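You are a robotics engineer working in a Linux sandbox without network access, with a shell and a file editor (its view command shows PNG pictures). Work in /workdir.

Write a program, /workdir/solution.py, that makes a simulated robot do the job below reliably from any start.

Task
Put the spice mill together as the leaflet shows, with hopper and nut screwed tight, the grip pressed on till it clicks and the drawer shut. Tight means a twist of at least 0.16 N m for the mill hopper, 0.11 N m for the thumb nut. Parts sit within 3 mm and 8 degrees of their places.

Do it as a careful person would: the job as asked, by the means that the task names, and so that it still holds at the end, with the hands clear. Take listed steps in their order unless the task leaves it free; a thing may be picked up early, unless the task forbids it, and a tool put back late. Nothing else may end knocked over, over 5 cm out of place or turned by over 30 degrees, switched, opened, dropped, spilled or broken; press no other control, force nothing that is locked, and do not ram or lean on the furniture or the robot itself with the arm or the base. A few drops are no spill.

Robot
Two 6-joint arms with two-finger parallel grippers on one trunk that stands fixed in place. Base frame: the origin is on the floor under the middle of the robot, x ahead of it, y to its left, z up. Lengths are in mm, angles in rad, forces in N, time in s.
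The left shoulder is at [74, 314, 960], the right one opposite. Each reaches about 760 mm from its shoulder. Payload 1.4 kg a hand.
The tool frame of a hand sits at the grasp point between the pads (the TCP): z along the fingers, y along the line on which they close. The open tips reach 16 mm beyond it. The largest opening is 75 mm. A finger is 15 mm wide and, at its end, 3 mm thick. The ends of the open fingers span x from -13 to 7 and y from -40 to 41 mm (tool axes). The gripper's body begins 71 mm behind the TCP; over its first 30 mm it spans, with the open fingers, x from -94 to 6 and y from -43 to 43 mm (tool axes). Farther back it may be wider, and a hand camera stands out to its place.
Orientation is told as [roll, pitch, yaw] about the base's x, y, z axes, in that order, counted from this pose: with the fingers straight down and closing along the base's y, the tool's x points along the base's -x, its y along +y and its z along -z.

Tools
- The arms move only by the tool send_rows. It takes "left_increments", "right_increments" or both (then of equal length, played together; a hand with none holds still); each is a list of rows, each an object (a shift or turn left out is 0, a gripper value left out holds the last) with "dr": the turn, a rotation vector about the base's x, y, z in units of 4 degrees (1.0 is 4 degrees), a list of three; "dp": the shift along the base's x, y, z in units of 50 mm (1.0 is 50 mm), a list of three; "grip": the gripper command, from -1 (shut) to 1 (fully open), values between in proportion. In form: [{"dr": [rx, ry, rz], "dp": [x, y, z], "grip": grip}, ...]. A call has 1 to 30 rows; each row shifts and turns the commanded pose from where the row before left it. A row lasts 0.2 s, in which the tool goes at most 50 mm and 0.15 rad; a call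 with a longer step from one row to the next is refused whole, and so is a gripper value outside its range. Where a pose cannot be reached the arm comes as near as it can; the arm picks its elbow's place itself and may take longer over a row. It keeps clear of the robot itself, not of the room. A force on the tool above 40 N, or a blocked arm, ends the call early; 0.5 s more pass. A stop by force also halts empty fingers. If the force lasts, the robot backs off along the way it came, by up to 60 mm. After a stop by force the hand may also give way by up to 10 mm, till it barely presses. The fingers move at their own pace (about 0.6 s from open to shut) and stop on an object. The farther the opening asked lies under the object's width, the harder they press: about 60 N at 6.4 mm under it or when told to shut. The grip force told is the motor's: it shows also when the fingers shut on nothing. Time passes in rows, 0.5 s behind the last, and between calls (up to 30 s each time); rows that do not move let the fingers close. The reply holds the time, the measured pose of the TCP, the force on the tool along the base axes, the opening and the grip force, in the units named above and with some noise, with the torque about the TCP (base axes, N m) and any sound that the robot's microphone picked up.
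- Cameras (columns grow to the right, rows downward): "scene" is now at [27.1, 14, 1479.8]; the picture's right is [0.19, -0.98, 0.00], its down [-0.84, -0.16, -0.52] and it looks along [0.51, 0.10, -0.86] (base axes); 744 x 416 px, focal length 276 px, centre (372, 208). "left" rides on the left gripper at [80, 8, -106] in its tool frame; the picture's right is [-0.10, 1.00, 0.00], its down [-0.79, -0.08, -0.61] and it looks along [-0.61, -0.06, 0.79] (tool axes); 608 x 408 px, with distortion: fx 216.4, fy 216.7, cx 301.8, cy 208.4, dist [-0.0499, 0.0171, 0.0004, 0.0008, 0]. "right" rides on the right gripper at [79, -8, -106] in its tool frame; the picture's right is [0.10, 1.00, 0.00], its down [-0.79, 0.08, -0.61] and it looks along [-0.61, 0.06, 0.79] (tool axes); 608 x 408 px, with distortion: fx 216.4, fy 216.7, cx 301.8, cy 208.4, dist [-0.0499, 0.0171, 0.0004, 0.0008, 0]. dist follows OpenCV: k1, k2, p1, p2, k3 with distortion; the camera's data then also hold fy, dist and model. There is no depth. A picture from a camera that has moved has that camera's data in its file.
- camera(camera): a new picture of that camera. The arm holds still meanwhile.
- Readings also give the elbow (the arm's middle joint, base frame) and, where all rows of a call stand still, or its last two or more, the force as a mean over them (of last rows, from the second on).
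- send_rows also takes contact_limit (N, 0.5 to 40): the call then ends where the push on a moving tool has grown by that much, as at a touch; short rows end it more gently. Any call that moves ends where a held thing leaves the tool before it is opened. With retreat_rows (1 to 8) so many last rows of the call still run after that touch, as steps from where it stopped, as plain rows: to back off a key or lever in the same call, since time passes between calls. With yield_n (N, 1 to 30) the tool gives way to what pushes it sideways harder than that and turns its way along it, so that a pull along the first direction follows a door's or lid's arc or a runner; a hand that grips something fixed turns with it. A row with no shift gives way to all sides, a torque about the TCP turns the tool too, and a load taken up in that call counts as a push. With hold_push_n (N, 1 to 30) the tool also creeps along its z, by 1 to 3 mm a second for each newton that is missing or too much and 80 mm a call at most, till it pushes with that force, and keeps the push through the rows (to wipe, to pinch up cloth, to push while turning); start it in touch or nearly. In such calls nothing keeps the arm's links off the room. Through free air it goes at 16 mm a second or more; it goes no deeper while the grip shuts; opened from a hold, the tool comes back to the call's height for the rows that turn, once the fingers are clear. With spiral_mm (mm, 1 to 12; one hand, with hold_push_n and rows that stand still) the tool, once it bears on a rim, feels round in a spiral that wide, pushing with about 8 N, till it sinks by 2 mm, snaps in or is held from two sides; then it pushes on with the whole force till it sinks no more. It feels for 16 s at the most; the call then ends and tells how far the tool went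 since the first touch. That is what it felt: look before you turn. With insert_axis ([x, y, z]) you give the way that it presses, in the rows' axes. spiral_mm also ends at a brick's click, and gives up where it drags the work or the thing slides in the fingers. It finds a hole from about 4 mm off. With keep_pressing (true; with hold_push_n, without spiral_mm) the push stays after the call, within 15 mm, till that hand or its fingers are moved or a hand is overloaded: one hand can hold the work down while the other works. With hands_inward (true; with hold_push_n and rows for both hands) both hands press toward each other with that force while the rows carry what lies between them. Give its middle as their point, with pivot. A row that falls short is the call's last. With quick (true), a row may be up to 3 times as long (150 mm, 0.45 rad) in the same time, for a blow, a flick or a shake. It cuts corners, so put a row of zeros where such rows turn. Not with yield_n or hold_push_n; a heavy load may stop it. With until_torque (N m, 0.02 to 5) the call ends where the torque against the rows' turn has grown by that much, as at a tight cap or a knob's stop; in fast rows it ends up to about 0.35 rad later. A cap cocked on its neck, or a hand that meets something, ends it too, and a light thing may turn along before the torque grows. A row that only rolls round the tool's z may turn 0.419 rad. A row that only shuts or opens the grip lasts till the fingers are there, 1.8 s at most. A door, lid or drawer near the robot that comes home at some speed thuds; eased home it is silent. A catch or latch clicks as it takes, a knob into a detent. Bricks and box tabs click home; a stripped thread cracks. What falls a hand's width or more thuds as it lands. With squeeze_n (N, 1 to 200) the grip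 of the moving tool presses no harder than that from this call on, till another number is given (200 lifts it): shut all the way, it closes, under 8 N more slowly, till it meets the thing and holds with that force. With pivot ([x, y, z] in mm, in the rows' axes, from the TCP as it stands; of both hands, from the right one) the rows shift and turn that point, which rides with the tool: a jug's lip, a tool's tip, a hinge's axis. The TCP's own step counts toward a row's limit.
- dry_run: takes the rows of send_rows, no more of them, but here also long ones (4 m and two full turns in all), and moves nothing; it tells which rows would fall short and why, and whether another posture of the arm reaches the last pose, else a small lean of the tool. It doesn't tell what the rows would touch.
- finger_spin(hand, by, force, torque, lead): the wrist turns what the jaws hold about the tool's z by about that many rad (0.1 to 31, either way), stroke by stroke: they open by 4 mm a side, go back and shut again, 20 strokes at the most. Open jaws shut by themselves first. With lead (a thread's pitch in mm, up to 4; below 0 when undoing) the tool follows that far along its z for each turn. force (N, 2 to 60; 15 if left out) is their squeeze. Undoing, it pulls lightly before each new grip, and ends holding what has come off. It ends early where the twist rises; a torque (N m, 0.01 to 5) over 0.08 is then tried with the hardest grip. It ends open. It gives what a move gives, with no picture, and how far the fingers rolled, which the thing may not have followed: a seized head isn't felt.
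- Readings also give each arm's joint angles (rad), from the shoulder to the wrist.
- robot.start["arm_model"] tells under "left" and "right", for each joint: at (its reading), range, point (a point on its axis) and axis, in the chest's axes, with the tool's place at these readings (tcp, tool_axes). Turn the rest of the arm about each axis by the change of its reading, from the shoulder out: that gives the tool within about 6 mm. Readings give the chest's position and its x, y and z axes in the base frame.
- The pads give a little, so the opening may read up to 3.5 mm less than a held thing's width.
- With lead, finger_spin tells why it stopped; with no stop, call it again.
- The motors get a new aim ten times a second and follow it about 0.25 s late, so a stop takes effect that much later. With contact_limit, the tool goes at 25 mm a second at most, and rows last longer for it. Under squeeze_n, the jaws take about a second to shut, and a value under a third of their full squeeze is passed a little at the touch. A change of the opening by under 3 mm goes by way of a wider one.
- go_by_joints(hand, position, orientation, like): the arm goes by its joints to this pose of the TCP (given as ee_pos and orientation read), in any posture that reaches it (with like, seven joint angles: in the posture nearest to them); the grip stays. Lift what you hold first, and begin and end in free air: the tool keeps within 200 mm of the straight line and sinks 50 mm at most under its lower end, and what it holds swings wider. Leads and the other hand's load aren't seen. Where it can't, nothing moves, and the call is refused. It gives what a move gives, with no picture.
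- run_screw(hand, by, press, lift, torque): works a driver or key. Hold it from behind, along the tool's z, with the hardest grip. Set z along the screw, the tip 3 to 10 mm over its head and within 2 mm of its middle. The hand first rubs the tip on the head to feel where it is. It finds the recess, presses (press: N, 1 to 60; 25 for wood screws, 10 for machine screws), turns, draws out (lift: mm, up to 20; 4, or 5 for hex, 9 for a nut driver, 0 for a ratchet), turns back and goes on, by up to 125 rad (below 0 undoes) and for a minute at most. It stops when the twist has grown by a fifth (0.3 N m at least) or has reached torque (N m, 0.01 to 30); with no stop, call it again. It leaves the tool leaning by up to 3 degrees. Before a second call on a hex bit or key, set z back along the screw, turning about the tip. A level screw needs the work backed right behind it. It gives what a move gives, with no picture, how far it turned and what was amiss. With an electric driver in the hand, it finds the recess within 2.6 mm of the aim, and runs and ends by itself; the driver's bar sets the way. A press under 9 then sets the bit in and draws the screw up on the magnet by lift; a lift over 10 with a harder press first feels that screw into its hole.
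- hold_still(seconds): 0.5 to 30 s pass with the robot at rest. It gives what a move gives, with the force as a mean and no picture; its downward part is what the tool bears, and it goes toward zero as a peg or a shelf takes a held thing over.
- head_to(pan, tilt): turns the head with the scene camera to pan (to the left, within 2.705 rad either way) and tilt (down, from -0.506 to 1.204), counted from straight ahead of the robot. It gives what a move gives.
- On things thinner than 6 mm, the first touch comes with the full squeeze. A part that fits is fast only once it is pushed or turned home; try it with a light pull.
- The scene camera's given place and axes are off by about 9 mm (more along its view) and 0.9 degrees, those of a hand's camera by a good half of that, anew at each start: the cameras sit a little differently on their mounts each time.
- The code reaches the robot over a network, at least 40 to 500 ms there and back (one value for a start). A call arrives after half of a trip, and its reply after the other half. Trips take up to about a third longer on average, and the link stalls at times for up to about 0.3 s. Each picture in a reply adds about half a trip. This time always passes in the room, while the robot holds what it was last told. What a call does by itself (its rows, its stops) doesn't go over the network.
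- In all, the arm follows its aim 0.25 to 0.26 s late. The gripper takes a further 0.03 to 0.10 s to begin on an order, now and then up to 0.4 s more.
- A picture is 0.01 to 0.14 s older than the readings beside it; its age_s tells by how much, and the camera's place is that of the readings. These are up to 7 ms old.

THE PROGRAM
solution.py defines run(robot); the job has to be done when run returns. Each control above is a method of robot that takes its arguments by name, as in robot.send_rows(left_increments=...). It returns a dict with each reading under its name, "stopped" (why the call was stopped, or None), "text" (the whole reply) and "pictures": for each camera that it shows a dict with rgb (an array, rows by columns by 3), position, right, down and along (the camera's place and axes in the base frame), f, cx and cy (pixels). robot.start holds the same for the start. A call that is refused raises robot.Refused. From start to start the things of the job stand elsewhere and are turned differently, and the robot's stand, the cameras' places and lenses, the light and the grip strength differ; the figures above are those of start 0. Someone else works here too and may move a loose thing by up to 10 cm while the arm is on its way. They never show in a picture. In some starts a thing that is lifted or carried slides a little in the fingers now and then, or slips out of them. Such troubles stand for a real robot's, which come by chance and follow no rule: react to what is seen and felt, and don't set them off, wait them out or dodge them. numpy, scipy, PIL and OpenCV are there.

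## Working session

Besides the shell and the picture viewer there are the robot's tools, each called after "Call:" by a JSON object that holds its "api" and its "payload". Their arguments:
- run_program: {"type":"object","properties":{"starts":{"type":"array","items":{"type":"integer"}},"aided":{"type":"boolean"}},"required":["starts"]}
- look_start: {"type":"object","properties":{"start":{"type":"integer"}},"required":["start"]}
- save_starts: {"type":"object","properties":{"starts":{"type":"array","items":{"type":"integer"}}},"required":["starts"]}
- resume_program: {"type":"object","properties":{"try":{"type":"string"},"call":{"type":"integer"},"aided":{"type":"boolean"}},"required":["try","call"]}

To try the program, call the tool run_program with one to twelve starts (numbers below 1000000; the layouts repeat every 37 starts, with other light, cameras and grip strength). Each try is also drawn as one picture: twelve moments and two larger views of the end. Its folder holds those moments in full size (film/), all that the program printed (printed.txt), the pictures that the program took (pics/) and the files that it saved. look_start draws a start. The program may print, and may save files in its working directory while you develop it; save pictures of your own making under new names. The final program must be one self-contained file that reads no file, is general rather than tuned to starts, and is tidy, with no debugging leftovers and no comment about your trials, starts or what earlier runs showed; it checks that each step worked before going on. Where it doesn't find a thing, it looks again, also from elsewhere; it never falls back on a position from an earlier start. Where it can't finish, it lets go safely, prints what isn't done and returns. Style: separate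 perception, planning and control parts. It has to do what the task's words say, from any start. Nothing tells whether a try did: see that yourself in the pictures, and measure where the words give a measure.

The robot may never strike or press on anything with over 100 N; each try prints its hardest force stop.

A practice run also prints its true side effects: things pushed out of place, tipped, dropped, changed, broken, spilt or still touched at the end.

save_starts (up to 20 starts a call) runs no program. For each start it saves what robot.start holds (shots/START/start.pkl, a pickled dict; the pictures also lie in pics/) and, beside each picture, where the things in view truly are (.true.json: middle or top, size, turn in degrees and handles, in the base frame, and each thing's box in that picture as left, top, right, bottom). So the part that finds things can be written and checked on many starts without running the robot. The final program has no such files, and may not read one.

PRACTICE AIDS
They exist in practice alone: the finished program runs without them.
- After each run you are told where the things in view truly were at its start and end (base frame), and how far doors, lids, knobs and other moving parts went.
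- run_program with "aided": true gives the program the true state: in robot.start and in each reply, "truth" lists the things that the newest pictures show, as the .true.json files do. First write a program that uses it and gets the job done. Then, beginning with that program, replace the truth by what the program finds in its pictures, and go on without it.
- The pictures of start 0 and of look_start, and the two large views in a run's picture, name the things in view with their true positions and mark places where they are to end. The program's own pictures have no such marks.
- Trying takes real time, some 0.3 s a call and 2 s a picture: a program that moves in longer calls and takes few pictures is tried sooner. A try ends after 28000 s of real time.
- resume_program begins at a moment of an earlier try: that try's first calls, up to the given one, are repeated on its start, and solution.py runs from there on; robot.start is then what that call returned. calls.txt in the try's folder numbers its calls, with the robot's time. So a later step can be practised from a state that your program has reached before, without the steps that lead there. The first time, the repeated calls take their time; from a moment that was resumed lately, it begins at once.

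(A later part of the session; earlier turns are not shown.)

Call:
{"api": "run_program", "payload": {"starts": [1021,1025,1028,341,342,343,344,347,352,367,368,369], "aided": true}}

```text
start 1021: the program ran to its end; ended at 988 s after 432 calls; force stops 0; side effects: none; picture: runs/040_start1021/film.png
truly, at the start (base frame, mm): spice mill case middle [434.0, 66.0, 796.0], turned -90.0 degrees; spice drawer middle [327.0, -43.0, 774.0], turned -124.0 degrees; ring burr middle [506.0, 384.0, 764.0], turned -38.0 degrees; burr spindle middle [479.0, 226.0, 814.0], turned -90.0 degrees; hopper cover middle [369.0, 216.0, 762.0], turned -90.0 degrees; thrust collar middle [272.0, 206.0, 757.0], turned -46.0 degrees; mill crank middle [504.0, -148.0, 766.0], turned 71.0 degrees; mill hopper middle [385.0, 398.0, 774.0], turned -24.0 degrees; thumb nut middle [397.0, -240.0, 762.0], turned -72.0 degrees; crank grip middle [412.0, -143.0, 771.0], turned 115.0 degrees; pastry board middle [389.0, 66.0, 753.0], turned -90.0 degrees; mill leaflet middle [702.0, 70.0, 873.0], turned -89.0 degrees
truly, at the end (base frame, mm): spice mill case middle [434.0, 66.0, 796.0], turned -90.0 degrees; spice drawer middle [416.0, 66.0, 786.0], turned -90.0 degrees; burr spindle middle [439.0, 66.0, 877.0], turned -98.0 degrees; hopper cover middle [439.0, 66.0, 885.0], turned -99.0 degrees; thrust collar middle [439.0, 65.0, 901.0], turned -76.0 degrees; mill crank middle [440.0, 30.0, 921.0], turned -89.0 degrees; mill hopper middle [439.0, 66.0, 854.0], turned -144.0 degrees; thumb nut middle [439.0, 64.0, 933.0], turned -152.0 degrees; crank grip middle [440.0, -6.0, 936.0], turned 179.0 degrees
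Trying again: the ring burr slipped out of the fingers.
The spice mill is put together.

start 1025: the program ran to its end; ended at 951 s after 471 calls; force stops 0; side effects: none; picture: runs/040_start1025/film.png
truly, at the start (base frame, mm): spice mill case middle [437.0, 137.0, 796.0], turned -89.0 degrees; spice drawer middle [294.0, -37.0, 774.0], turned -121.0 degrees; ring burr middle [489.0, 364.0, 764.0], turned -44.0 degrees; burr spindle middle [479.0, 298.0, 814.0], turned -89.0 degrees; hopper cover middle [401.0, 476.0, 757.0], turned -139.0 degrees; thrust collar middle [433.0, 327.0, 757.0], turned -37.0 degrees; mill crank middle [520.0, -114.0, 766.0], turned -141.0 degrees; mill hopper middle [341.0, 320.0, 777.0], turned 26.0 degrees; thumb nut middle [279.0, -209.0, 750.0], turned -25.0 degrees; crank grip middle [252.0, 180.0, 771.0], turned -172.0 degrees; pastry board middle [392.0, 137.0, 753.0], turned -89.0 degrees
truly, at the end (base frame, mm): spice mill case middle [437.0, 137.0, 796.0], turned -89.0 degrees; spice drawer middle [419.0, 137.0, 786.0], turned -90.0 degrees; hopper cover middle [442.0, 137.0, 885.0], turned 108.0 degrees; thrust collar middle [442.0, 137.0, 901.0], turned -49.0 degrees; mill crank middle [442.0, 102.0, 921.0], turned -90.0 degrees; mill hopper middle [442.0, 137.0, 854.0], turned -6.0 degrees; thumb nut middle [442.0, 136.0, 933.0], turned -63.0 degrees; crank grip middle [442.0, 66.0, 937.0], turned 175.0 degrees
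Trying again: the fingers met something on their way down.
The spice mill is put together.

start 1028: the program ran to its end; ended at 920 s after 427 calls; force stops 0; side effects: none; picture: runs/040_start1028/film.png
truly, at the start (base frame, mm): spice mill case middle [434.0, 137.0, 796.0], turned -90.0 degrees; spice drawer middle [304.0, -13.0, 774.0], turned -90.0 degrees; ring burr middle [395.0, 452.0, 764.0], turned 89.0 degrees; burr spindle middle [479.0, 297.0, 814.0], turned -90.0 degrees; hopper cover middle [267.0, 363.0, 762.0], turned 40.0 degrees; thrust collar middle [272.0, 260.0, 757.0], turned 148.0 degrees; mill crank middle [495.0, -146.0, 766.0], turned 156.0 degrees; mill hopper middle [363.0, 286.0, 777.0], turned 141.0 degrees; thumb nut middle [516.0, -42.0, 762.0], turned -153.0 degrees; crank grip middle [470.0, -62.0, 771.0], turned -124.0 degrees; pastry board middle [389.0, 137.0, 753.0], turned -90.0 degrees; mill leaflet middle [695.0, 144.0, 873.0], turned -91.0 degrees
truly, at the end (base frame, mm): spice mill case middle [434.0, 137.0, 796.0], turned -90.0 degrees; spice drawer middle [417.0, 137.0, 786.0], turned -91.0 degrees; hopper cover middle [439.0, 137.0, 885.0], turned -59.0 degrees; thrust collar middle [439.0, 136.0, 901.0], turned -174.0 degrees; mill crank middle [440.0, 101.0, 921.0], turned -89.0 degrees; mill hopper middle [439.0, 137.0, 854.0], turned 109.0 degrees; thumb nut middle [440.0, 135.0, 933.0], turned 82.0 degrees; crank grip middle [441.0, 65.0, 936.0], turned -167.0 degrees
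Trying again: the fingers met something on their way down.
The spice mill is put together.

start 341: the program ran to its end; ended at 996 s after 491 calls; force stops 0; side effects: none; picture: runs/040_start341/film.png
truly, at the start (base frame, mm): spice mill case middle [505.0, -4.0, 796.0], turned -90.0 degrees; spice drawer middle [576.0, -238.0, 774.0], turned 2.0 degrees; ring burr middle [337.0, 34.0, 764.0], turned 152.0 degrees; burr spindle middle [550.0, 156.0, 814.0], turned -90.0 degrees; hopper cover middle [534.0, 252.0, 762.0], turned 145.0 degrees; thrust collar middle [452.0, 135.0, 757.0], turned 90.0 degrees; mill crank middle [455.0, -361.0, 754.0], turned 44.0 degrees; mill hopper middle [451.0, 296.0, 777.0], turned -70.0 degrees; thumb nut middle [406.0, -109.0, 762.0], turned 122.0 degrees; crank grip middle [363.0, -136.0, 771.0], turned -124.0 degrees; pastry board middle [460.0, -4.0, 753.0], turned -90.0 degrees
truly, at the end (base frame, mm): spice mill case middle [505.0, -4.0, 796.0], turned -90.0 degrees; spice drawer middle [487.0, -4.0, 786.0], turned -90.0 degrees; hopper cover middle [510.0, -5.0, 885.0], turned 119.0 degrees; thrust collar middle [510.0, -6.0, 901.0], turned 77.0 degrees; mill crank middle [509.0, -41.0, 921.0], turned -91.0 degrees; mill hopper middle [510.0, -4.0, 854.0], turned -99.0 degrees; thumb nut middle [510.0, -7.0, 933.0], turned 44.0 degrees; crank grip middle [508.0, -77.0, 936.0], turned -106.0 degrees
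The spice mill is put together.

start 342: the program ran to its end; ended at 905 s after 444 calls; force stops 0; side effects: none; picture: runs/040_start342/film.png
truly, at the start (base frame, mm): spice mill case middle [365.0, -126.0, 796.0], turned 42.0 degrees; spice drawer middle [474.0, -322.0, 774.0], turned 61.0 degrees; ring burr middle [423.0, 328.0, 760.0], turned 81.0 degrees; burr spindle middle [479.0, 156.0, 814.0], turned -90.0 degrees; hopper cover middle [501.0, 235.0, 762.0], turned 54.0 degrees; thrust collar middle [359.0, 177.0, 757.0], turned -147.0 degrees; mill crank middle [339.0, -362.0, 761.0], turned 92.0 degrees; mill hopper middle [299.0, 50.0, 777.0], turned -77.0 degrees; thumb nut middle [261.0, -214.0, 762.0], turned -96.0 degrees; crank grip middle [497.0, -185.0, 771.0], turned -121.0 degrees
truly, at the end (base frame, mm): spice mill case middle [364.0, -128.0, 796.0], turned 40.0 degrees; spice drawer middle [376.0, -142.0, 786.0], turned 40.0 degrees; hopper cover middle [361.0, -123.0, 885.0], turned 16.0 degrees; thrust collar middle [361.0, -123.0, 901.0], turned 179.0 degrees; mill crank middle [388.0, -100.0, 922.0], turned 41.0 degrees; mill hopper middle [361.0, -124.0, 854.0], turned -118.0 degrees; thumb nut middle [362.0, -123.0, 933.0], turned 85.0 degrees; crank grip middle [415.0, -77.0, 937.0], turned -147.0 degrees
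Trying again: the drawer slipped out of the fingers.
The spice mill is put together.

start 343: the program ran to its end; ended at 988 s after 450 calls; force stops 0; side effects: none; picture: runs/040_start343/film.png
truly, at the start (base frame, mm): spice mill case middle [469.0, -40.0, 796.0], turned -90.0 degrees; spice drawer middle [426.0, -224.0, 774.0], turned -113.0 degrees; ring burr middle [465.0, 217.0, 764.0], turned 14.0 degrees; burr spindle middle [514.0, 120.0, 814.0], turned -90.0 degrees; hopper cover middle [340.0, 78.0, 762.0], turned 177.0 degrees; thrust collar middle [399.0, 330.0, 746.0], turned -91.0 degrees; mill crank middle [538.0, -302.0, 766.0], turned 153.0 degrees; mill hopper middle [342.0, 248.0, 777.0], turned -132.0 degrees; thumb nut middle [403.0, -310.0, 762.0], turned 29.0 degrees; crank grip middle [396.0, -392.0, 752.0], turned -146.0 degrees; pastry board middle [424.0, -40.0, 753.0], turned -90.0 degrees
truly, at the end (base frame, mm): spice mill case middle [470.0, -39.0, 796.0], turned -90.0 degrees; spice drawer middle [452.0, -39.0, 786.0], turned -90.0 degrees; hopper cover middle [475.0, -40.0, 885.0], turned 153.0 degrees; thrust collar middle [475.0, -40.0, 901.0], turned -144.0 degrees; mill crank middle [475.0, -75.0, 921.0], turned -90.0 degrees; mill hopper middle [475.0, -39.0, 854.0], turned -162.0 degrees; thumb nut middle [475.0, -41.0, 933.0], turned -45.0 degrees; crank grip middle [475.0, -111.0, 937.0], turned 78.0 degrees
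The spice mill is put together.

start 344: the program ran to its end; ended at 934 s after 453 calls; force stops 0; side effects: none; picture: runs/040_start344/film.png
truly, at the start (base frame, mm): spice mill case middle [417.0, 16.0, 796.0], turned 61.0 degrees; spice drawer middle [540.0, -194.0, 773.0], turned 148.0 degrees; ring burr middle [530.0, 363.0, 764.0], turned -113.0 degrees; burr spindle middle [548.0, 294.0, 814.0], turned -90.0 degrees; hopper cover middle [428.0, 240.0, 762.0], turned 163.0 degrees; thrust collar middle [360.0, 127.0, 757.0], turned 149.0 degrees; mill crank middle [625.0, -98.0, 766.0], turned -67.0 degrees; mill hopper middle [403.0, 449.0, 777.0], turned 138.0 degrees; thumb nut middle [401.0, -149.0, 762.0], turned 22.0 degrees; crank grip middle [318.0, -120.0, 771.0], turned 150.0 degrees; pastry board middle [458.0, 134.0, 753.0], turned -90.0 degrees
truly, at the end (base frame, mm): spice mill case middle [417.0, 16.0, 796.0], turned 61.0 degrees; spice drawer middle [432.0, 7.0, 786.0], turned 61.0 degrees; burr spindle middle [413.0, 19.0, 877.0], turned -126.0 degrees; hopper cover middle [413.0, 19.0, 885.0], turned 132.0 degrees; thrust collar middle [413.0, 19.0, 901.0], turned 148.0 degrees; mill crank middle [429.0, 50.0, 922.0], turned 62.0 degrees; mill hopper middle [413.0, 19.0, 854.0], turned 63.0 degrees; thumb nut middle [413.0, 20.0, 933.0], turned -61.0 degrees; crank grip middle [446.0, 82.0, 937.0], turned 106.0 degrees
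The spice mill is put together.

start 347: the program ran to its end; ended at 910 s after 455 calls; force stops 0; side effects: none; picture: runs/040_start347/film.png
truly, at the start (base frame, mm): spice mill case middle [505.0, -4.0, 796.0], turned -90.0 degrees; spice drawer middle [357.0, -110.0, 774.0], turned 150.0 degrees; ring burr middle [329.0, 282.0, 764.0], turned 43.0 degrees; burr spindle middle [550.0, 156.0, 814.0], turned -90.0 degrees; hopper cover middle [476.0, 192.0, 762.0], turned -30.0 degrees; thrust collar middle [396.0, 330.0, 754.0], turned 179.0 degrees; mill crank middle [598.0, -264.0, 766.0], turned -116.0 degrees; mill hopper middle [530.0, 284.0, 777.0], turned -58.0 degrees; thumb nut middle [444.0, -223.0, 762.0], turned -49.0 degrees; crank grip middle [372.0, -413.0, 753.0], turned -154.0 degrees; pastry board middle [460.0, -4.0, 753.0], turned -90.0 degrees
truly, at the end (base frame, mm): spice mill case middle [505.0, -4.0, 796.0], turned -90.0 degrees; spice drawer middle [487.0, -5.0, 786.0], turned -90.0 degrees; burr spindle middle [510.0, -5.0, 877.0], turned -100.0 degrees; hopper cover middle [511.0, -5.0, 885.0], turned -27.0 degrees; thrust collar middle [511.0, -5.0, 901.0], turned 29.0 degrees; mill crank middle [510.0, -41.0, 921.0], turned -92.0 degrees; mill hopper middle [510.0, -4.0, 854.0], turned -94.0 degrees; thumb nut middle [511.0, -6.0, 933.0], turned -155.0 degrees; crank grip middle [509.0, -76.0, 936.0], turned -126.0 degrees
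The spice mill is put together.

start 352: the program ran to its end; ended at 1095 s after 459 calls; force stops 0; side effects: none; picture: runs/040_start352/film.png
truly, at the start (base frame, mm): spice mill case middle [399.0, 173.0, 796.0], turned -90.0 degrees; spice drawer middle [248.0, 32.0, 774.0], turned 48.0 degrees; ring burr middle [275.0, 486.0, 764.0], turned 117.0 degrees; burr spindle middle [444.0, 333.0, 814.0], turned -90.0 degrees; hopper cover middle [375.0, 513.0, 757.0], turned -63.0 degrees; thrust collar middle [238.0, 258.0, 757.0], turned -122.0 degrees; mill crank middle [396.0, -17.0, 766.0], turned 123.0 degrees; mill hopper middle [278.0, 319.0, 777.0], turned 77.0 degrees; thumb nut middle [298.0, -103.0, 762.0], turned 31.0 degrees; crank grip middle [221.0, 193.0, 771.0], turned 54.0 degrees; pastry board middle [354.0, 173.0, 753.0], turned -90.0 degrees
truly, at the end (base frame, mm): spice mill case middle [399.0, 172.0, 796.0], turned -90.0 degrees; spice drawer middle [382.0, 172.0, 786.0], turned -90.0 degrees; hopper cover middle [404.0, 172.0, 885.0], turned -53.0 degrees; thrust collar middle [404.0, 172.0, 901.0], turned -53.0 degrees; mill crank middle [404.0, 136.0, 921.0], turned -90.0 degrees; mill hopper middle [404.0, 172.0, 854.0], turned -8.0 degrees; thumb nut middle [404.0, 170.0, 933.0], turned -63.0 degrees; crank grip middle [404.0, 100.0, 936.0], turned -91.0 degrees; pastry board middle [354.0, 172.0, 753.0], turned -90.0 degrees
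Trying again: the cover slipped out of the fingers.
Trying again: the fingers met something on their way down.
Trying again: the fingers met something on their way down.
The spice mill is put together.

start 367: the program ran to its end; ended at 834 s after 416 calls; force stops 0; side effects: none; picture: runs/040_start367/film.png
truly, at the start (base frame, mm): spice mill case middle [434.0, 66.0, 796.0], turned -90.0 degrees; spice drawer middle [345.0, -87.0, 774.0], turned -126.0 degrees; ring burr middle [356.0, 224.0, 764.0], turned -45.0 degrees; burr spindle middle [479.0, 226.0, 814.0], turned -90.0 degrees; hopper cover middle [260.0, 127.0, 762.0], turned 33.0 degrees; thrust collar middle [403.0, 283.0, 757.0], turned -172.0 degrees; mill crank middle [434.0, -272.0, 754.0], turned -172.0 degrees; mill hopper middle [473.0, 370.0, 777.0], turned -138.0 degrees; thumb nut middle [344.0, -289.0, 750.0], turned 134.0 degrees; crank grip middle [472.0, -204.0, 771.0], turned 177.0 degrees; pastry board middle [389.0, 66.0, 753.0], turned -90.0 degrees
truly, at the end (base frame, mm): spice mill case middle [433.0, 66.0, 796.0], turned -91.0 degrees; spice drawer middle [415.0, 67.0, 786.0], turned -91.0 degrees; hopper cover middle [439.0, 65.0, 885.0], turned 74.0 degrees; thrust collar middle [439.0, 65.0, 901.0], turned 146.0 degrees; mill crank middle [439.0, 29.0, 921.0], turned -91.0 degrees; mill hopper middle [438.0, 66.0, 854.0], turned -176.0 degrees; thumb nut middle [439.0, 64.0, 933.0], turned 8.0 degrees; crank grip middle [438.0, -7.0, 936.0], turned -110.0 degrees
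The spice mill is put together.

start 368: the program ran to its end; ended at 647 s after 286 calls; force stops 0; side effects: none; picture: runs/040_start368/film.png
truly, at the start (base frame, mm): spice mill case middle [435.0, 61.0, 796.0], turned -90.0 degrees; spice drawer middle [320.0, -86.0, 774.0], turned -160.0 degrees; ring burr middle [477.0, 397.0, 758.0], turned 53.0 degrees; burr spindle middle [481.0, 221.0, 814.0], turned -90.0 degrees; hopper cover middle [299.0, 138.0, 762.0], turned 57.0 degrees; thrust collar middle [568.0, 352.0, 754.0], turned 25.0 degrees; mill crank middle [509.0, -231.0, 766.0], turned -170.0 degrees; mill hopper middle [421.0, 332.0, 777.0], turned -90.0 degrees; thumb nut middle [289.0, -238.0, 762.0], turned 52.0 degrees; crank grip middle [389.0, -269.0, 759.0], turned -93.0 degrees; pastry board middle [390.0, 62.0, 753.0], turned -90.0 degrees
truly, at the end (base frame, mm): spice mill case middle [435.0, 62.0, 796.0], turned -90.0 degrees; spice drawer middle [417.0, 62.0, 786.0], turned -90.0 degrees; burr spindle middle [441.0, 62.0, 876.0], turned -105.0 degrees; hopper cover middle [440.0, 61.0, 885.0], turned 48.0 degrees; thrust collar middle [652.0, 332.0, 746.0], turned 21.0 degrees; mill crank middle [509.0, -230.0, 766.0], turned -170.0 degrees; mill hopper middle [440.0, 62.0, 854.0], turned -124.0 degrees; thumb nut middle [289.0, -238.0, 762.0], turned 52.0 degrees; crank grip middle [389.0, -269.0, 759.0], turned -93.0 degrees
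Trying again: there is no way to take the collar where it seems to lie.
Trying again: there is no way to take the collar where it seems to lie.
Trying again: there is no way to take the collar where it seems to lie.
Trying again: there is no way to take the collar where it seems to lie.
Trying again: there is no way to take the collar where it seems to lie.
Trying again: there is no way to take the collar where it seems to lie.
Not finished: development limit: setbacks. Not done: collar, crank, thumb nut, grip.

start 369: the program ran to its end; ended at 997 s after 508 calls; force stops 0; side effects: none; picture: runs/040_start369/film.png
truly, at the start (base frame, mm): spice mill case middle [505.0, -4.0, 796.0], turned -90.0 degrees; spice drawer middle [407.0, -154.0, 774.0], turned -145.0 degrees; ring burr middle [380.0, 305.0, 764.0], turned -161.0 degrees; burr spindle middle [550.0, 156.0, 814.0], turned -90.0 degrees; hopper cover middle [357.0, 80.0, 762.0], turned -180.0 degrees; thrust collar middle [556.0, 297.0, 757.0], turned -26.0 degrees; mill crank middle [525.0, -339.0, 763.0], turned -73.0 degrees; mill hopper middle [473.0, 193.0, 777.0], turned 153.0 degrees; thumb nut middle [325.0, -251.0, 762.0], turned -1.0 degrees; crank grip middle [546.0, -188.0, 771.0], turned 116.0 degrees; pastry board middle [460.0, -4.0, 753.0], turned -90.0 degrees
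truly, at the end (base frame, mm): spice mill case middle [505.0, -4.0, 796.0], turned -90.0 degrees; spice drawer middle [487.0, -5.0, 786.0], turned -89.0 degrees; hopper cover middle [510.0, -5.0, 885.0], turned -177.0 degrees; thrust collar middle [510.0, -6.0, 901.0], turned -125.0 degrees; mill crank middle [510.0, -41.0, 921.0], turned -90.0 degrees; mill hopper middle [510.0, -4.0, 854.0], turned 137.0 degrees; thumb nut middle [510.0, -7.0, 933.0], turned -81.0 degrees; crank grip middle [510.0, -77.0, 936.0], turned 174.0 degrees
Trying again: the grip slipped out of the fingers.
The spice mill is put together.
```

```bash
cd /workdir; ls runs | tail -30; grep -H "PUSH\|pushed in\|END" runs/040*/log.txt | cut -c1-260
```

```text
038_start333
038_start334
038_start335
038_start337
038_start338
038_start340
039_start1020
039_start1021
039_start1022
039_start1023
039_start1024
039_start1025
039_start1026
039_start1027
039_start1028
039_start1029
039_start1030
039_start1031
040_start1021
040_start1025
040_start1028
040_start341
040_start342
040_start343
040_start344
040_start347
040_start352
040_start367
040_start368
040_start369
runs/040_start1021/log.txt:1  966s c420 #60 PUSH 10 in 0 up; lean cover[ 1. -1.] ollar[ 1. -1.] b nut[ 0. -2.]  grip[ -6. -72.] z 936.0
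runs/040_start1021/log.txt:1  968s c421 #60 pushed in 4.5 side 0.6 up 1.0 F [-1.3, -3.5, -0.2]
runs/040_start1021/log.txt:1  969s c422 #60 pushed in 3.7 side 0.4 up 1.9 F [0.2, 0.9, 0.3]
runs/040_start1021/log.txt:1  988s c432 #62 END lean cover[0. 0.] ollar[ 0. -1.] b nut[ 0. -2.]  grip[  1. -72.] z 936.0 cpu 128 rss 349
runs/040_start1025/log.txt:1  920s c458 #61 PUSH 10 in 0 up; lean cover[ 0. -0.] ollar[ 0. -1.] b nut[-1. -2.]  grip[  1. -72.] z 936.0
runs/040_start1025/log.txt:1  924s c459 #61 pushed in 4.7 side 1.2 up 1.9 F [2.1, -1.9, 0.5]
runs/040_start1025/log.txt:1  924s c460 #61 pushed in 2.9 side 1.9 up 1.8 F [3.0, -1.4, 0.2]
runs/040_start1025/log.txt:1  951s c471 #63 END lean cover[ 0. -0.] ollar[ 0. -0.] b nut[ 0. -1.]  grip[  0. -71.] z 937.0 cpu 123 rss 268
runs/040_start1028/log.txt:1  888s c414 #55 PUSH 7 in 4 up; lean cover[ 0. -1.] ollar[ 0. -1.] b nut[ 0. -2.]  grip[  2. -72.] z 937.0
runs/040_start1028/log.txt:1  891s c415 #55 pushed in 2.8 side -0.3 up 0.9 F [1.8, -1.6, -0.1]
runs/040_start1028/log.txt:1  892s c416 #55 pushed in 2.0 side 0.1 up 0.9 F [-0.8, 1.1, -1.2]
runs/040_start1028/log.txt:1  920s c427 #57 END lean cover[0. 0.] ollar[ 0. -1.] b nut[ 1. -2.]  grip[  2. -72.] z 936.0 cpu 119 rss 270
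runs/040_start341/log.txt:1  970s c480 #66 PUSH 13 in 4 up; lean cover[ 1. -1.] ollar[ 1. -1.] b nut[ 0. -1.]  grip[  3. -71.] z 938.0
runs/040_start341/log.txt:1  972s c481 #66 pushed in 4.1 side 1.2 up 1.6 F [-1.4, -2.0, -1.2]
runs/040_start341/log.txt:1  973s c482 #66 pushed in 1.5 side 0.6 up 2.1 F [1.5, 0.7, 0.4]
runs/040_start341/log.txt:1  996s c491 #68 END lean cover[ 0. -1.] ollar[ 0. -2.] b nut[ 0. -3.]  grip[ -2. -73.] z 936.0 cpu 120 rss 288
runs/040_start342/log.txt:1  889s c433 #64 PUSH 13 in 4 up; lean cover[1. 1.] ollar[0. 2.] b nut[1. 3.]  grip[18. 70.] z 936.0
runs/040_start342/log.txt:1  891s c434 #64 pushed in 4.4 side 0.1 up 4.4 F [3.6, 2.2, 0.1]
runs/040_start342/log.txt:1  891s c435 #64 pushed in 3.3 side -0.5 up 4.3 F [0.4, -0.1, -0.8]
runs/040_start342/log.txt:1  905s c444 #66 END lean cover[0. 1.] ollar[0. 1.] b nut[1. 1.]  grip[54. 47.] z 937.0 cpu 123 rss 303
runs/040_start343/log.txt:1  960s c439 #57 PUSH 10 in 0 up; lean cover[ 0. -1.] ollar[ 0. -2.] b nut[-1. -2.]  grip[ -9. -71.] z 937.0
runs/040_start343/log.txt:1  961s c440 #57 pushed in 3.1 side -0.9 up 1.1 F [-0.9, -2.3, 2.3]
runs/040_start343/log.txt:1  962s c441 #57 pushed in 1.9 side -1.2 up 1.4 F [0.3, 0.9, 0.4]
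runs/040_start343/log.txt:1  988s c450 #59 END lean cover[ 0. -1.] ollar[ 0. -1.] b nut[ 0. -2.]  grip[  0. -72.] z 937.0 cpu 118 rss 416
runs/040_start344/log.txt:1  912s c440 #58 PUSH 13 in 4 up; lean cover[0. 2.] ollar[-1.  2.] b nut[-1.  3.]  grip[ 5. 72.] z 937.0
runs/040_start344/log.txt:1  914s c441 #58 pushed in 5.8 side -0.7 up 4.8 F [2.6, 3.5, -1.6]
runs/040_start344/log.txt:1  914s c442 #58 pushed in 4.9 side -2.8 up 4.2 F [0.7, -0.2, -2.7]
runs/040_start344/log.txt:1  934s c453 #61 END lean cover[0. 1.] ollar[0. 1.] b nut[0. 2.]  grip[33. 64.] z 937.0 cpu 120 rss 262
runs/040_start347/log.txt:1  890s c444 #60 PUSH 10 in 0 up; lean cover[ 1. -1.] ollar[ 1. -1.] b nut[ 1. -2.]  grip[-10. -71.] z 937.0
runs/040_start347/log.txt:1  891s c445 #60 pushed in 4.0 side 0.5 up 0.8 F [-1.4, -1.4, -0.9]
runs/040_start347/log.txt:1  892s c446 #60 pushed in 3.1 side 0.3 up 1.2 F [1.2, 1.8, -0.4]
runs/040_start347/log.txt:1  910s c455 #62 END lean cover[ 1. -1.] ollar[ 1. -1.] b nut[ 1. -2.]  grip[ -1. -72.] z 936.0 cpu 110 rss 264
runs/040_start352/log.txt:1 1063s c446 #67 PUSH 10 in 4 up; lean cover[ 0. -1.] ollar[ 0. -1.] b nut[ 0. -2.]  grip[ -9. -72.] z 936.0
runs/040_start352/log.txt:1 1064s c447 #67 pushed in 4.0 side 1.0 up 1.4 F [1.6, -0.9, -1.1]
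runs/040_start352/log.txt:1 1065s c448 #67 pushed in 2.7 side 1.4 up 0.9 F [0.6, -0.4, 0.6]
runs/040_start352/log.txt:1 1095s c459 #69 END lean cover[0. 0.] ollar[0. 0.] b nut[ 0. -2.]  grip[  0. -72.] z 936.0 cpu 131 rss 263
runs/040_start367/log.txt:1  814s c404 #58 PUSH 13 in 4 up; lean cover[ 0. -1.] ollar[ 0. -1.] b nut[ 0. -3.]  grip[ -4. -73.] z 936.0
runs/040_start367/log.txt:1  815s c405 #58 pushed in 5.5 side 1.2 up 1.7 F [-3.0, -2.9, -1.9]
runs/040_start367/log.txt:1  816s c406 #58 pushed in 3.4 side -0.5 up 2.2 F [3.0, 0.6, 0.6]
runs/040_start367/log.txt:1  834s c416 #60 END lean cover[ 1. -1.] ollar[ 1. -1.] b nut[ 1. -2.]  grip[  0. -73.] z 936.0 cpu 121 rss 280
runs/040_start368/log.txt:1  647s c286 #65 END lean cover[ 0. -1.] ollar[212. 270.] b nut[-151. -300.]  grip[ -51. -331.] z 759.0 cpu 131 rss 434
runs/040_start369/log.txt:1  971s c496 #65 PUSH 7 in 4 up; lean cover[ 0. -1.] ollar[ 0. -2.] b nut[-1. -3.]  grip[ 11. -72.] z 936.0
runs/040_start369/log.txt:1  972s c497 #65 pushed in 2.1 side 0.3 up 0.3 F [-1.0, -1.0, 0.1]
runs/040_start369/log.txt:1  973s c498 #65 pushed in 1.2 side -0.0 up 0.4 F [1.6, 1.1, 1.9]
runs/040_start369/log.txt:1  997s c508 #67 END lean cover[ 0. -1.] ollar[ 0. -2.] b nut[ 0. -3.]  grip[  0. -73.] z 936.0 cpu 122 rss 335
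```

```bash
cd /workdir; grep -v '^[23]' runs/040_start368/log.txt | cut -c3-220 | tail -80
```

```text
 108s c45 #15 find thumb nut 0.74 (0.84) at [ 295. -240.  763.] tilt 0 |true err [ 0.7 -3.8  0.6] tilt 0
 108s c45 #15 find grip 0.76 (0.64) at [ 397. -273.  760.] tilt 0 |true err [ 3.3 -4.6  0.6] tilt 0
 108s c45 #15 find ring burr 0.65 (0.69) at [482. 402. 758.] tilt 24 |true err [-6.1  4.8  0.2] tilt 22
 108s c46 #16 MOVE cover right ASIDE hold (0, 0, 18) pitch 30>30 gap 39 cost 3.1 to [307. 182. 752.]
 148s c50 #17 close cover 0.82 (0.78) at [304. 139. 764.] tilt 0 |true err [-3.8 -0.8  2. ] tilt 0
 154s c54 #17 picked gap 20.1 miss [-0.8  0.5  0.7]
 156s c55 #17 VICTIM None
 158s c57 #18 held 0.77 [1.3 1.6 1.2] [ 0.5 -0.1  0.1]; wide 0.77 [1.3 1.8 1.2] [ 0.2 -0.1 -2.3] |true err [-3.6 -0.5  1.6] tilt 1 own tilt 0.9
 172s c64 #19 MOVE drawer left mount hold (0, 10, 26) pitch 15>15 gap 74 cost 1.6 to [295.  74. 763.]
 181s c67 #20 close drawer 0.77 (0.70) at [325. -90. 779.] tilt 1 |true err [-1.8 -5.8  4.9] tilt 0 dyaw -0.3
 186s c70 #20 picked gap 56.1 miss [-0.5  0.8  0.6]
 194s c75 #21 held 0.71 [-0.5  1.   0.3] [-0.1 -0.4 -0.3]; wide 0.72 [-0.5  1.   0.3] [-0.2 -0.4 -0.3] |true err [-0.7 -1.9  2.7] tilt 0 dyaw -0.1 own tilt 0.4
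 194s c75 #21 mill 0.83 [ 1.3 -1.4  1.7] [ 0.02  0.01 -0.15]
 207s c80 #21 drawer out 51.8 way 8 F [-1.4, 0.6, 0.5]
 225s c88 #22 mill 0.77 [-2.1 -2.1  1.8] [ 0.01 -0.06  0.22]
 225s c88 #22 knob right gap 34 p-15 left 0: seen 0.57 [  -1.4 -101.7   13.6], thought out 51.8
 232s c92 #22 picked gap 17.7 miss [-0.4 -0.1  1. ]
 235s c93 #22 pushed: out -1.5 F [-5.3, -3.8, 2.2]
 244s c97 #23 MOVE ring burr left mount hold (0, 0, 20) pitch 6>30 gap 60 cost 0.9 to [448.  62. 828.]
 251s c100 #24 close ring burr 0.66 (0.72) at [481. 400. 757.] tilt 23 |true err [-7.1  2.5 -1. ] tilt 22
 257s c103 #24 picked gap 40.8 miss [-0.3  0.2  0.7]
 266s c108 #25 held 0.71 [-0.6  1.6 -1.4] [ 0.4 -1.6  0.1]; wide 0.72 [-0.8  1.8 -1.2] [ 0.4 -1.9 -2.2] |true err [ 0.  -2.5  2.1] tilt 2 own tilt 1.8
 266s c108 #25 mill 0.67 [-0.6 -0.7  1.9] [-0.02  0.07  0.12]
 271s c110 #25   lower (0, 0): -0.2 F [0.2, 1.1, 2.4]
 274s c113 #26 mill 0.66 [-1.  -1.4  2.2] [0.15 0.01 0.03]
 274s c113 #26 VERIFY ring burr 0.50 off [ 1.1  0.5 -0.3] tilt 0.5 |true foot 76.0 (seat 76.3) tilt 0
 279s c115 #27 MOVE spindle left mount hold (0, 0, 70) pitch 30>30 gap 28 cost 0.1 to [448.  62. 820.]
 288s c119 #28 close spindle 0.58 (0.68) at [490. 222. 814.] tilt 1 |true err [-1.   0.5 -0.4] tilt 0
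 294s c123 #28 picked gap 8.5 miss [-0.   0.   0.2]
 300s c128 #29 held 0.64 [-1.4  0.1  1.7] [ 0.3  0.4 -0. ]; wide 0.65 [-1.3  0.1  1.7] [ 0.3  0.6 -2.3] |true err [ 0.5 -0.2  2.3] tilt 0 own tilt 0.5
 300s c128 #29 mill 0.70 [-0.   1.   1.7] [0.07 0.02 0.4 ]
 305s c131 #29   lower (0, 0): 0.2 F [-1.6, 0.5, 5.3]
 309s c134 #30 mill 0.67 [-0.2 -0.   1.8] [0.14 0.07 0.24]
 309s c134 #30 VERIFY spindle 0.50 off [0.1 1.3 0.4] tilt 0.9 |true foot 68.0 (seat 68.3) tilt 0
 315s c137 #31 MOVE hopper left mount hold (0, 0, 38) pitch 30>30 gap 75 cost 1.8 to [448.  62. 829.]
 322s c140 #32 close hopper 0.80 (0.75) at [427. 335. 776.] tilt 1 |true err [-4.3  2.2 -0.6] tilt 0
 327s c143 #32 picked gap 57.5 miss [-0.6  1.   0.1]
 335s c148 #33 held 0.80 [-0.4  1.4  1. ] [ 0.2  0.8 -0.1]; wide 0.80 [-0.6  1.6  1. ] [ 0.1  0.8 -2. ] |true err [1.8 0.2 3. ] tilt 1 own tilt 1.1
 335s c148 #33 mill 0.74 [0.4 1.4 1.5] [ 0.04 -0.    0.49]
 347s c156 #33   lower (0, 0): 5.6 F [-1.1, -0.5, 2.1]
 347s c156 #33 strokes -1.82 1.75
 405s c170 #33   stroke 1.95 h -3.9 M -0.11 STOP
 415s c179 #33   felt [0.13, 0.14, 0.23, 0.21, 0.22, 0.31, 0.23, 0.29, 0.28]
 428s c186 #33 TIGHT 2.01 turns [0.27, 0.29, 0.34, 0.52]
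 437s c190 #34 MOVE cover right mount hold (0, 0, 18) pitch 30>30 gap 39 cost 0.3 to [448.  62. 874.]
 448s c194 #35 close cover 0.81 (0.78) at [308. 184. 764.] tilt 0 |true err [-4.2 -0.3  2.1] tilt 0
 454s c198 #35 picked gap 20.4 miss [ 0.4 -0.8 -1.2]
 461s c203 #36 held 0.81 [ 0.6  0.7 -0.9] [ 0.2 -0.1  0. ]; wide 0.81 [ 0.9  0.6 -1.1] [ 0.3 -0.2  0.2] |true err [1.6 1.1 1.8] tilt 1 own tilt 0.2
 461s c203 #36 mill 0.71 [-0.3 -1.1  2. ] [-0.14  0.3   0.  ]
 470s c209 #36   lower (0, 0): -1.0 F [0.6, 0.0, 0.4]
 474s c212 #37 mill 0.70 [-0.8 -1.1  1.9] [-0.11  0.41 -0.  ]
 474s c212 #37 VERIFY cover 0.75 off [-0.1  0.5  0. ] tilt 0.5 |true foot 122.0 (seat 122.5) tilt 0
 482s c215 #38 MOVE collar left mount hold (0, 0, 8) pitch 30>60 gap 47 cost 1.5 to [448.  62. 895.]
 489s c218 #39 close collar 0.00 (0.28) at [577. 362. 753.] tilt 34 |true err [-86.1  32.6   6.8] tilt 0
 506s c226 #42 find collar 0.67 (0.71) at [651. 336. 754.] tilt 90 |true err [-11.5   7.1   7.7] tilt 0
 506s c226 #42 MOVE collar left mount hold (0, 0, 8) pitch 45>-45 gap 47 cost 3.9 to [448.  62. 895.]
 513s c230 #43 close collar 0.49 (0.42) at [655. 338. 752.] tilt 92 |true err [-7.5  8.9  6. ] tilt 0
 513s c230 #43 RIVAL collar 0.86 (0.84) at [662. 334. 744.] tilt 0 |true err [-0.9  5.  -2.3] tilt 0
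 519s c232 #44 SETBACK there is no way to take the collar where it seems to lie
 533s c239 #47 find collar 0.72 (0.69) at [651. 336. 754.] tilt 89 |true err [-11.3   6.3   7.7] tilt 0
 533s c239 #47 MOVE collar left mount hold (0, 0, 8) pitch 44>-45 gap 47 cost 4.6 to [448.  62. 895.]
 544s c243 #48 close collar 0.50 (0.44) at [656. 334. 751.] tilt 89 |true err [-6.3  4.8  4.9] tilt 0
 544s c243 #48 RIVAL collar 0.84 (0.82) at [662. 332. 744.] tilt 0 |true err [-1.2  2.3 -2.4] tilt 0
 549s c245 #49 SETBACK there is no way to take the collar where it seems to lie
 562s c251 #52 find collar 0.74 (0.68) at [651. 336. 754.] tilt 91 |true err [-11.6   6.2   7.8] tilt 0
 562s c251 #52 SETBACK there is no way to take the collar where it seems to lie
 580s c259 #55 find collar 0.73 (0.67) at [650. 337. 754.] tilt 90 |true err [-12.4   7.6   7.7] tilt 0
 580s c259 #55 MOVE collar left mount hold (0, 0, 8) pitch 30>-60 gap 38 cost 7.9 to [448.  62. 895.]
 588s c263 #56 close collar 0.62 (0.59) at [655. 334. 751.] tilt 88 |true err [-7.9  5.1  4.9] tilt 0
 588s c263 #56 RIVAL collar 0.85 (0.83) at [661. 332. 743.] tilt 0 |true err [-1.6  2.7 -2.9] tilt 0
 594s c265 #57 SETBACK there is no way to take the collar where it seems to lie
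 608s c272 #60 find collar 0.71 (0.65) at [652. 338. 754.] tilt 91 |true err [-10.6   8.6   8.1] tilt 0
 608s c272 #60 MOVE collar left ASIDE hold (0, 0, 8) pitch 29>120 gap 38 cost 12.9 to [442. 296. 767.]
 618s c276 #61 close collar 0.63 (0.57) at [655. 334. 751.] tilt 96 |true err [-7.3  4.9  5.3] tilt 0
 618s c276 #61 RIVAL collar 0.87 (0.85) at [662. 332. 743.] tilt 0 |true err [-1.1  2.2 -2.7] tilt 0
 624s c278 #62 SETBACK there is no way to take the collar where it seems to lie
 637s c284 #65 find collar 0.73 (0.70) at [651. 336. 754.] tilt 91 |true err [-11.5   6.4   7.9] tilt 0
 637s c284 #65 SETBACK there is no way to take the collar where it seems to lie
 637s c284 #65 ABORT setbacks
 647s c286 #65 END lean cover[ 0. -1.] ollar[212. 270.] b nut[-151. -300.]  grip[ -51. -331.] z 759.0 cpu 131 rss 434
```

```bash
cd /workdir/dev; python3 rp.py ../v/a.png 2 600 raw 040_start368:39,43,44,56 2>&1 | tail -3; ls ../runs/040_start368 | head -20; cat t_noplan.py | head -60
```

```text
calls.pkl
calls.txt
film
film.png
log.txt
pics
printed.txt
solution.py
view_000.pkl
view_001.pkl
view_002.pkl
view_003.pkl
view_004.pkl
view_005.pkl
view_006.pkl
view_007.pkl
view_008.pkl
view_009.pkl
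view_010.pkl
view_011.pkl
from rp import *
import sys
def spaces(W,d,*wo):
    ks={}
    for h,a in d['arms'].items():
        k=Kinematics(a['base'],a['given']);k.mount,k.errors=a['mount'],a['errors'];ks[h]=k
    o={'left':'right','right':'left'}
    return {h:Space(k,W.board,W.things(*wo),ks[o[h]].balls(ks[o[h]].inverse(PARKED[o[h]]),75)) for h,k in ks.items()}
if __name__=='__main__':
  for a in sys.argv[1:]:
    run,i,name=a.split(':');v,W,d=get(run,int(i));p=BY[name]
    print(a,'case',W.case[:3,3],'board',W.board[:3,3],'part',W.loose[p].frame[:3,3],'z',W.loose[p].frame[:3,2],'x',W.loose[p].frame[:3,0])
    S=spaces(W,d,p)
    for spare in (9,4.5):
        G=grasps_of(p,spare);st=variants(p,canonical(p,W.loose[p].frame))
        for h,s in S.items():
            c=pick_costs(s,G,st,(0,15,45),0.75);print(spare,h,'picks',np.isfinite(c).sum(),'of',c.size,c.min())
        m=plan_move(S,W,p,45,S,spare=spare);print(m and (m.arm,m.mounts,m.cost,m.grasp.hold.point))
```

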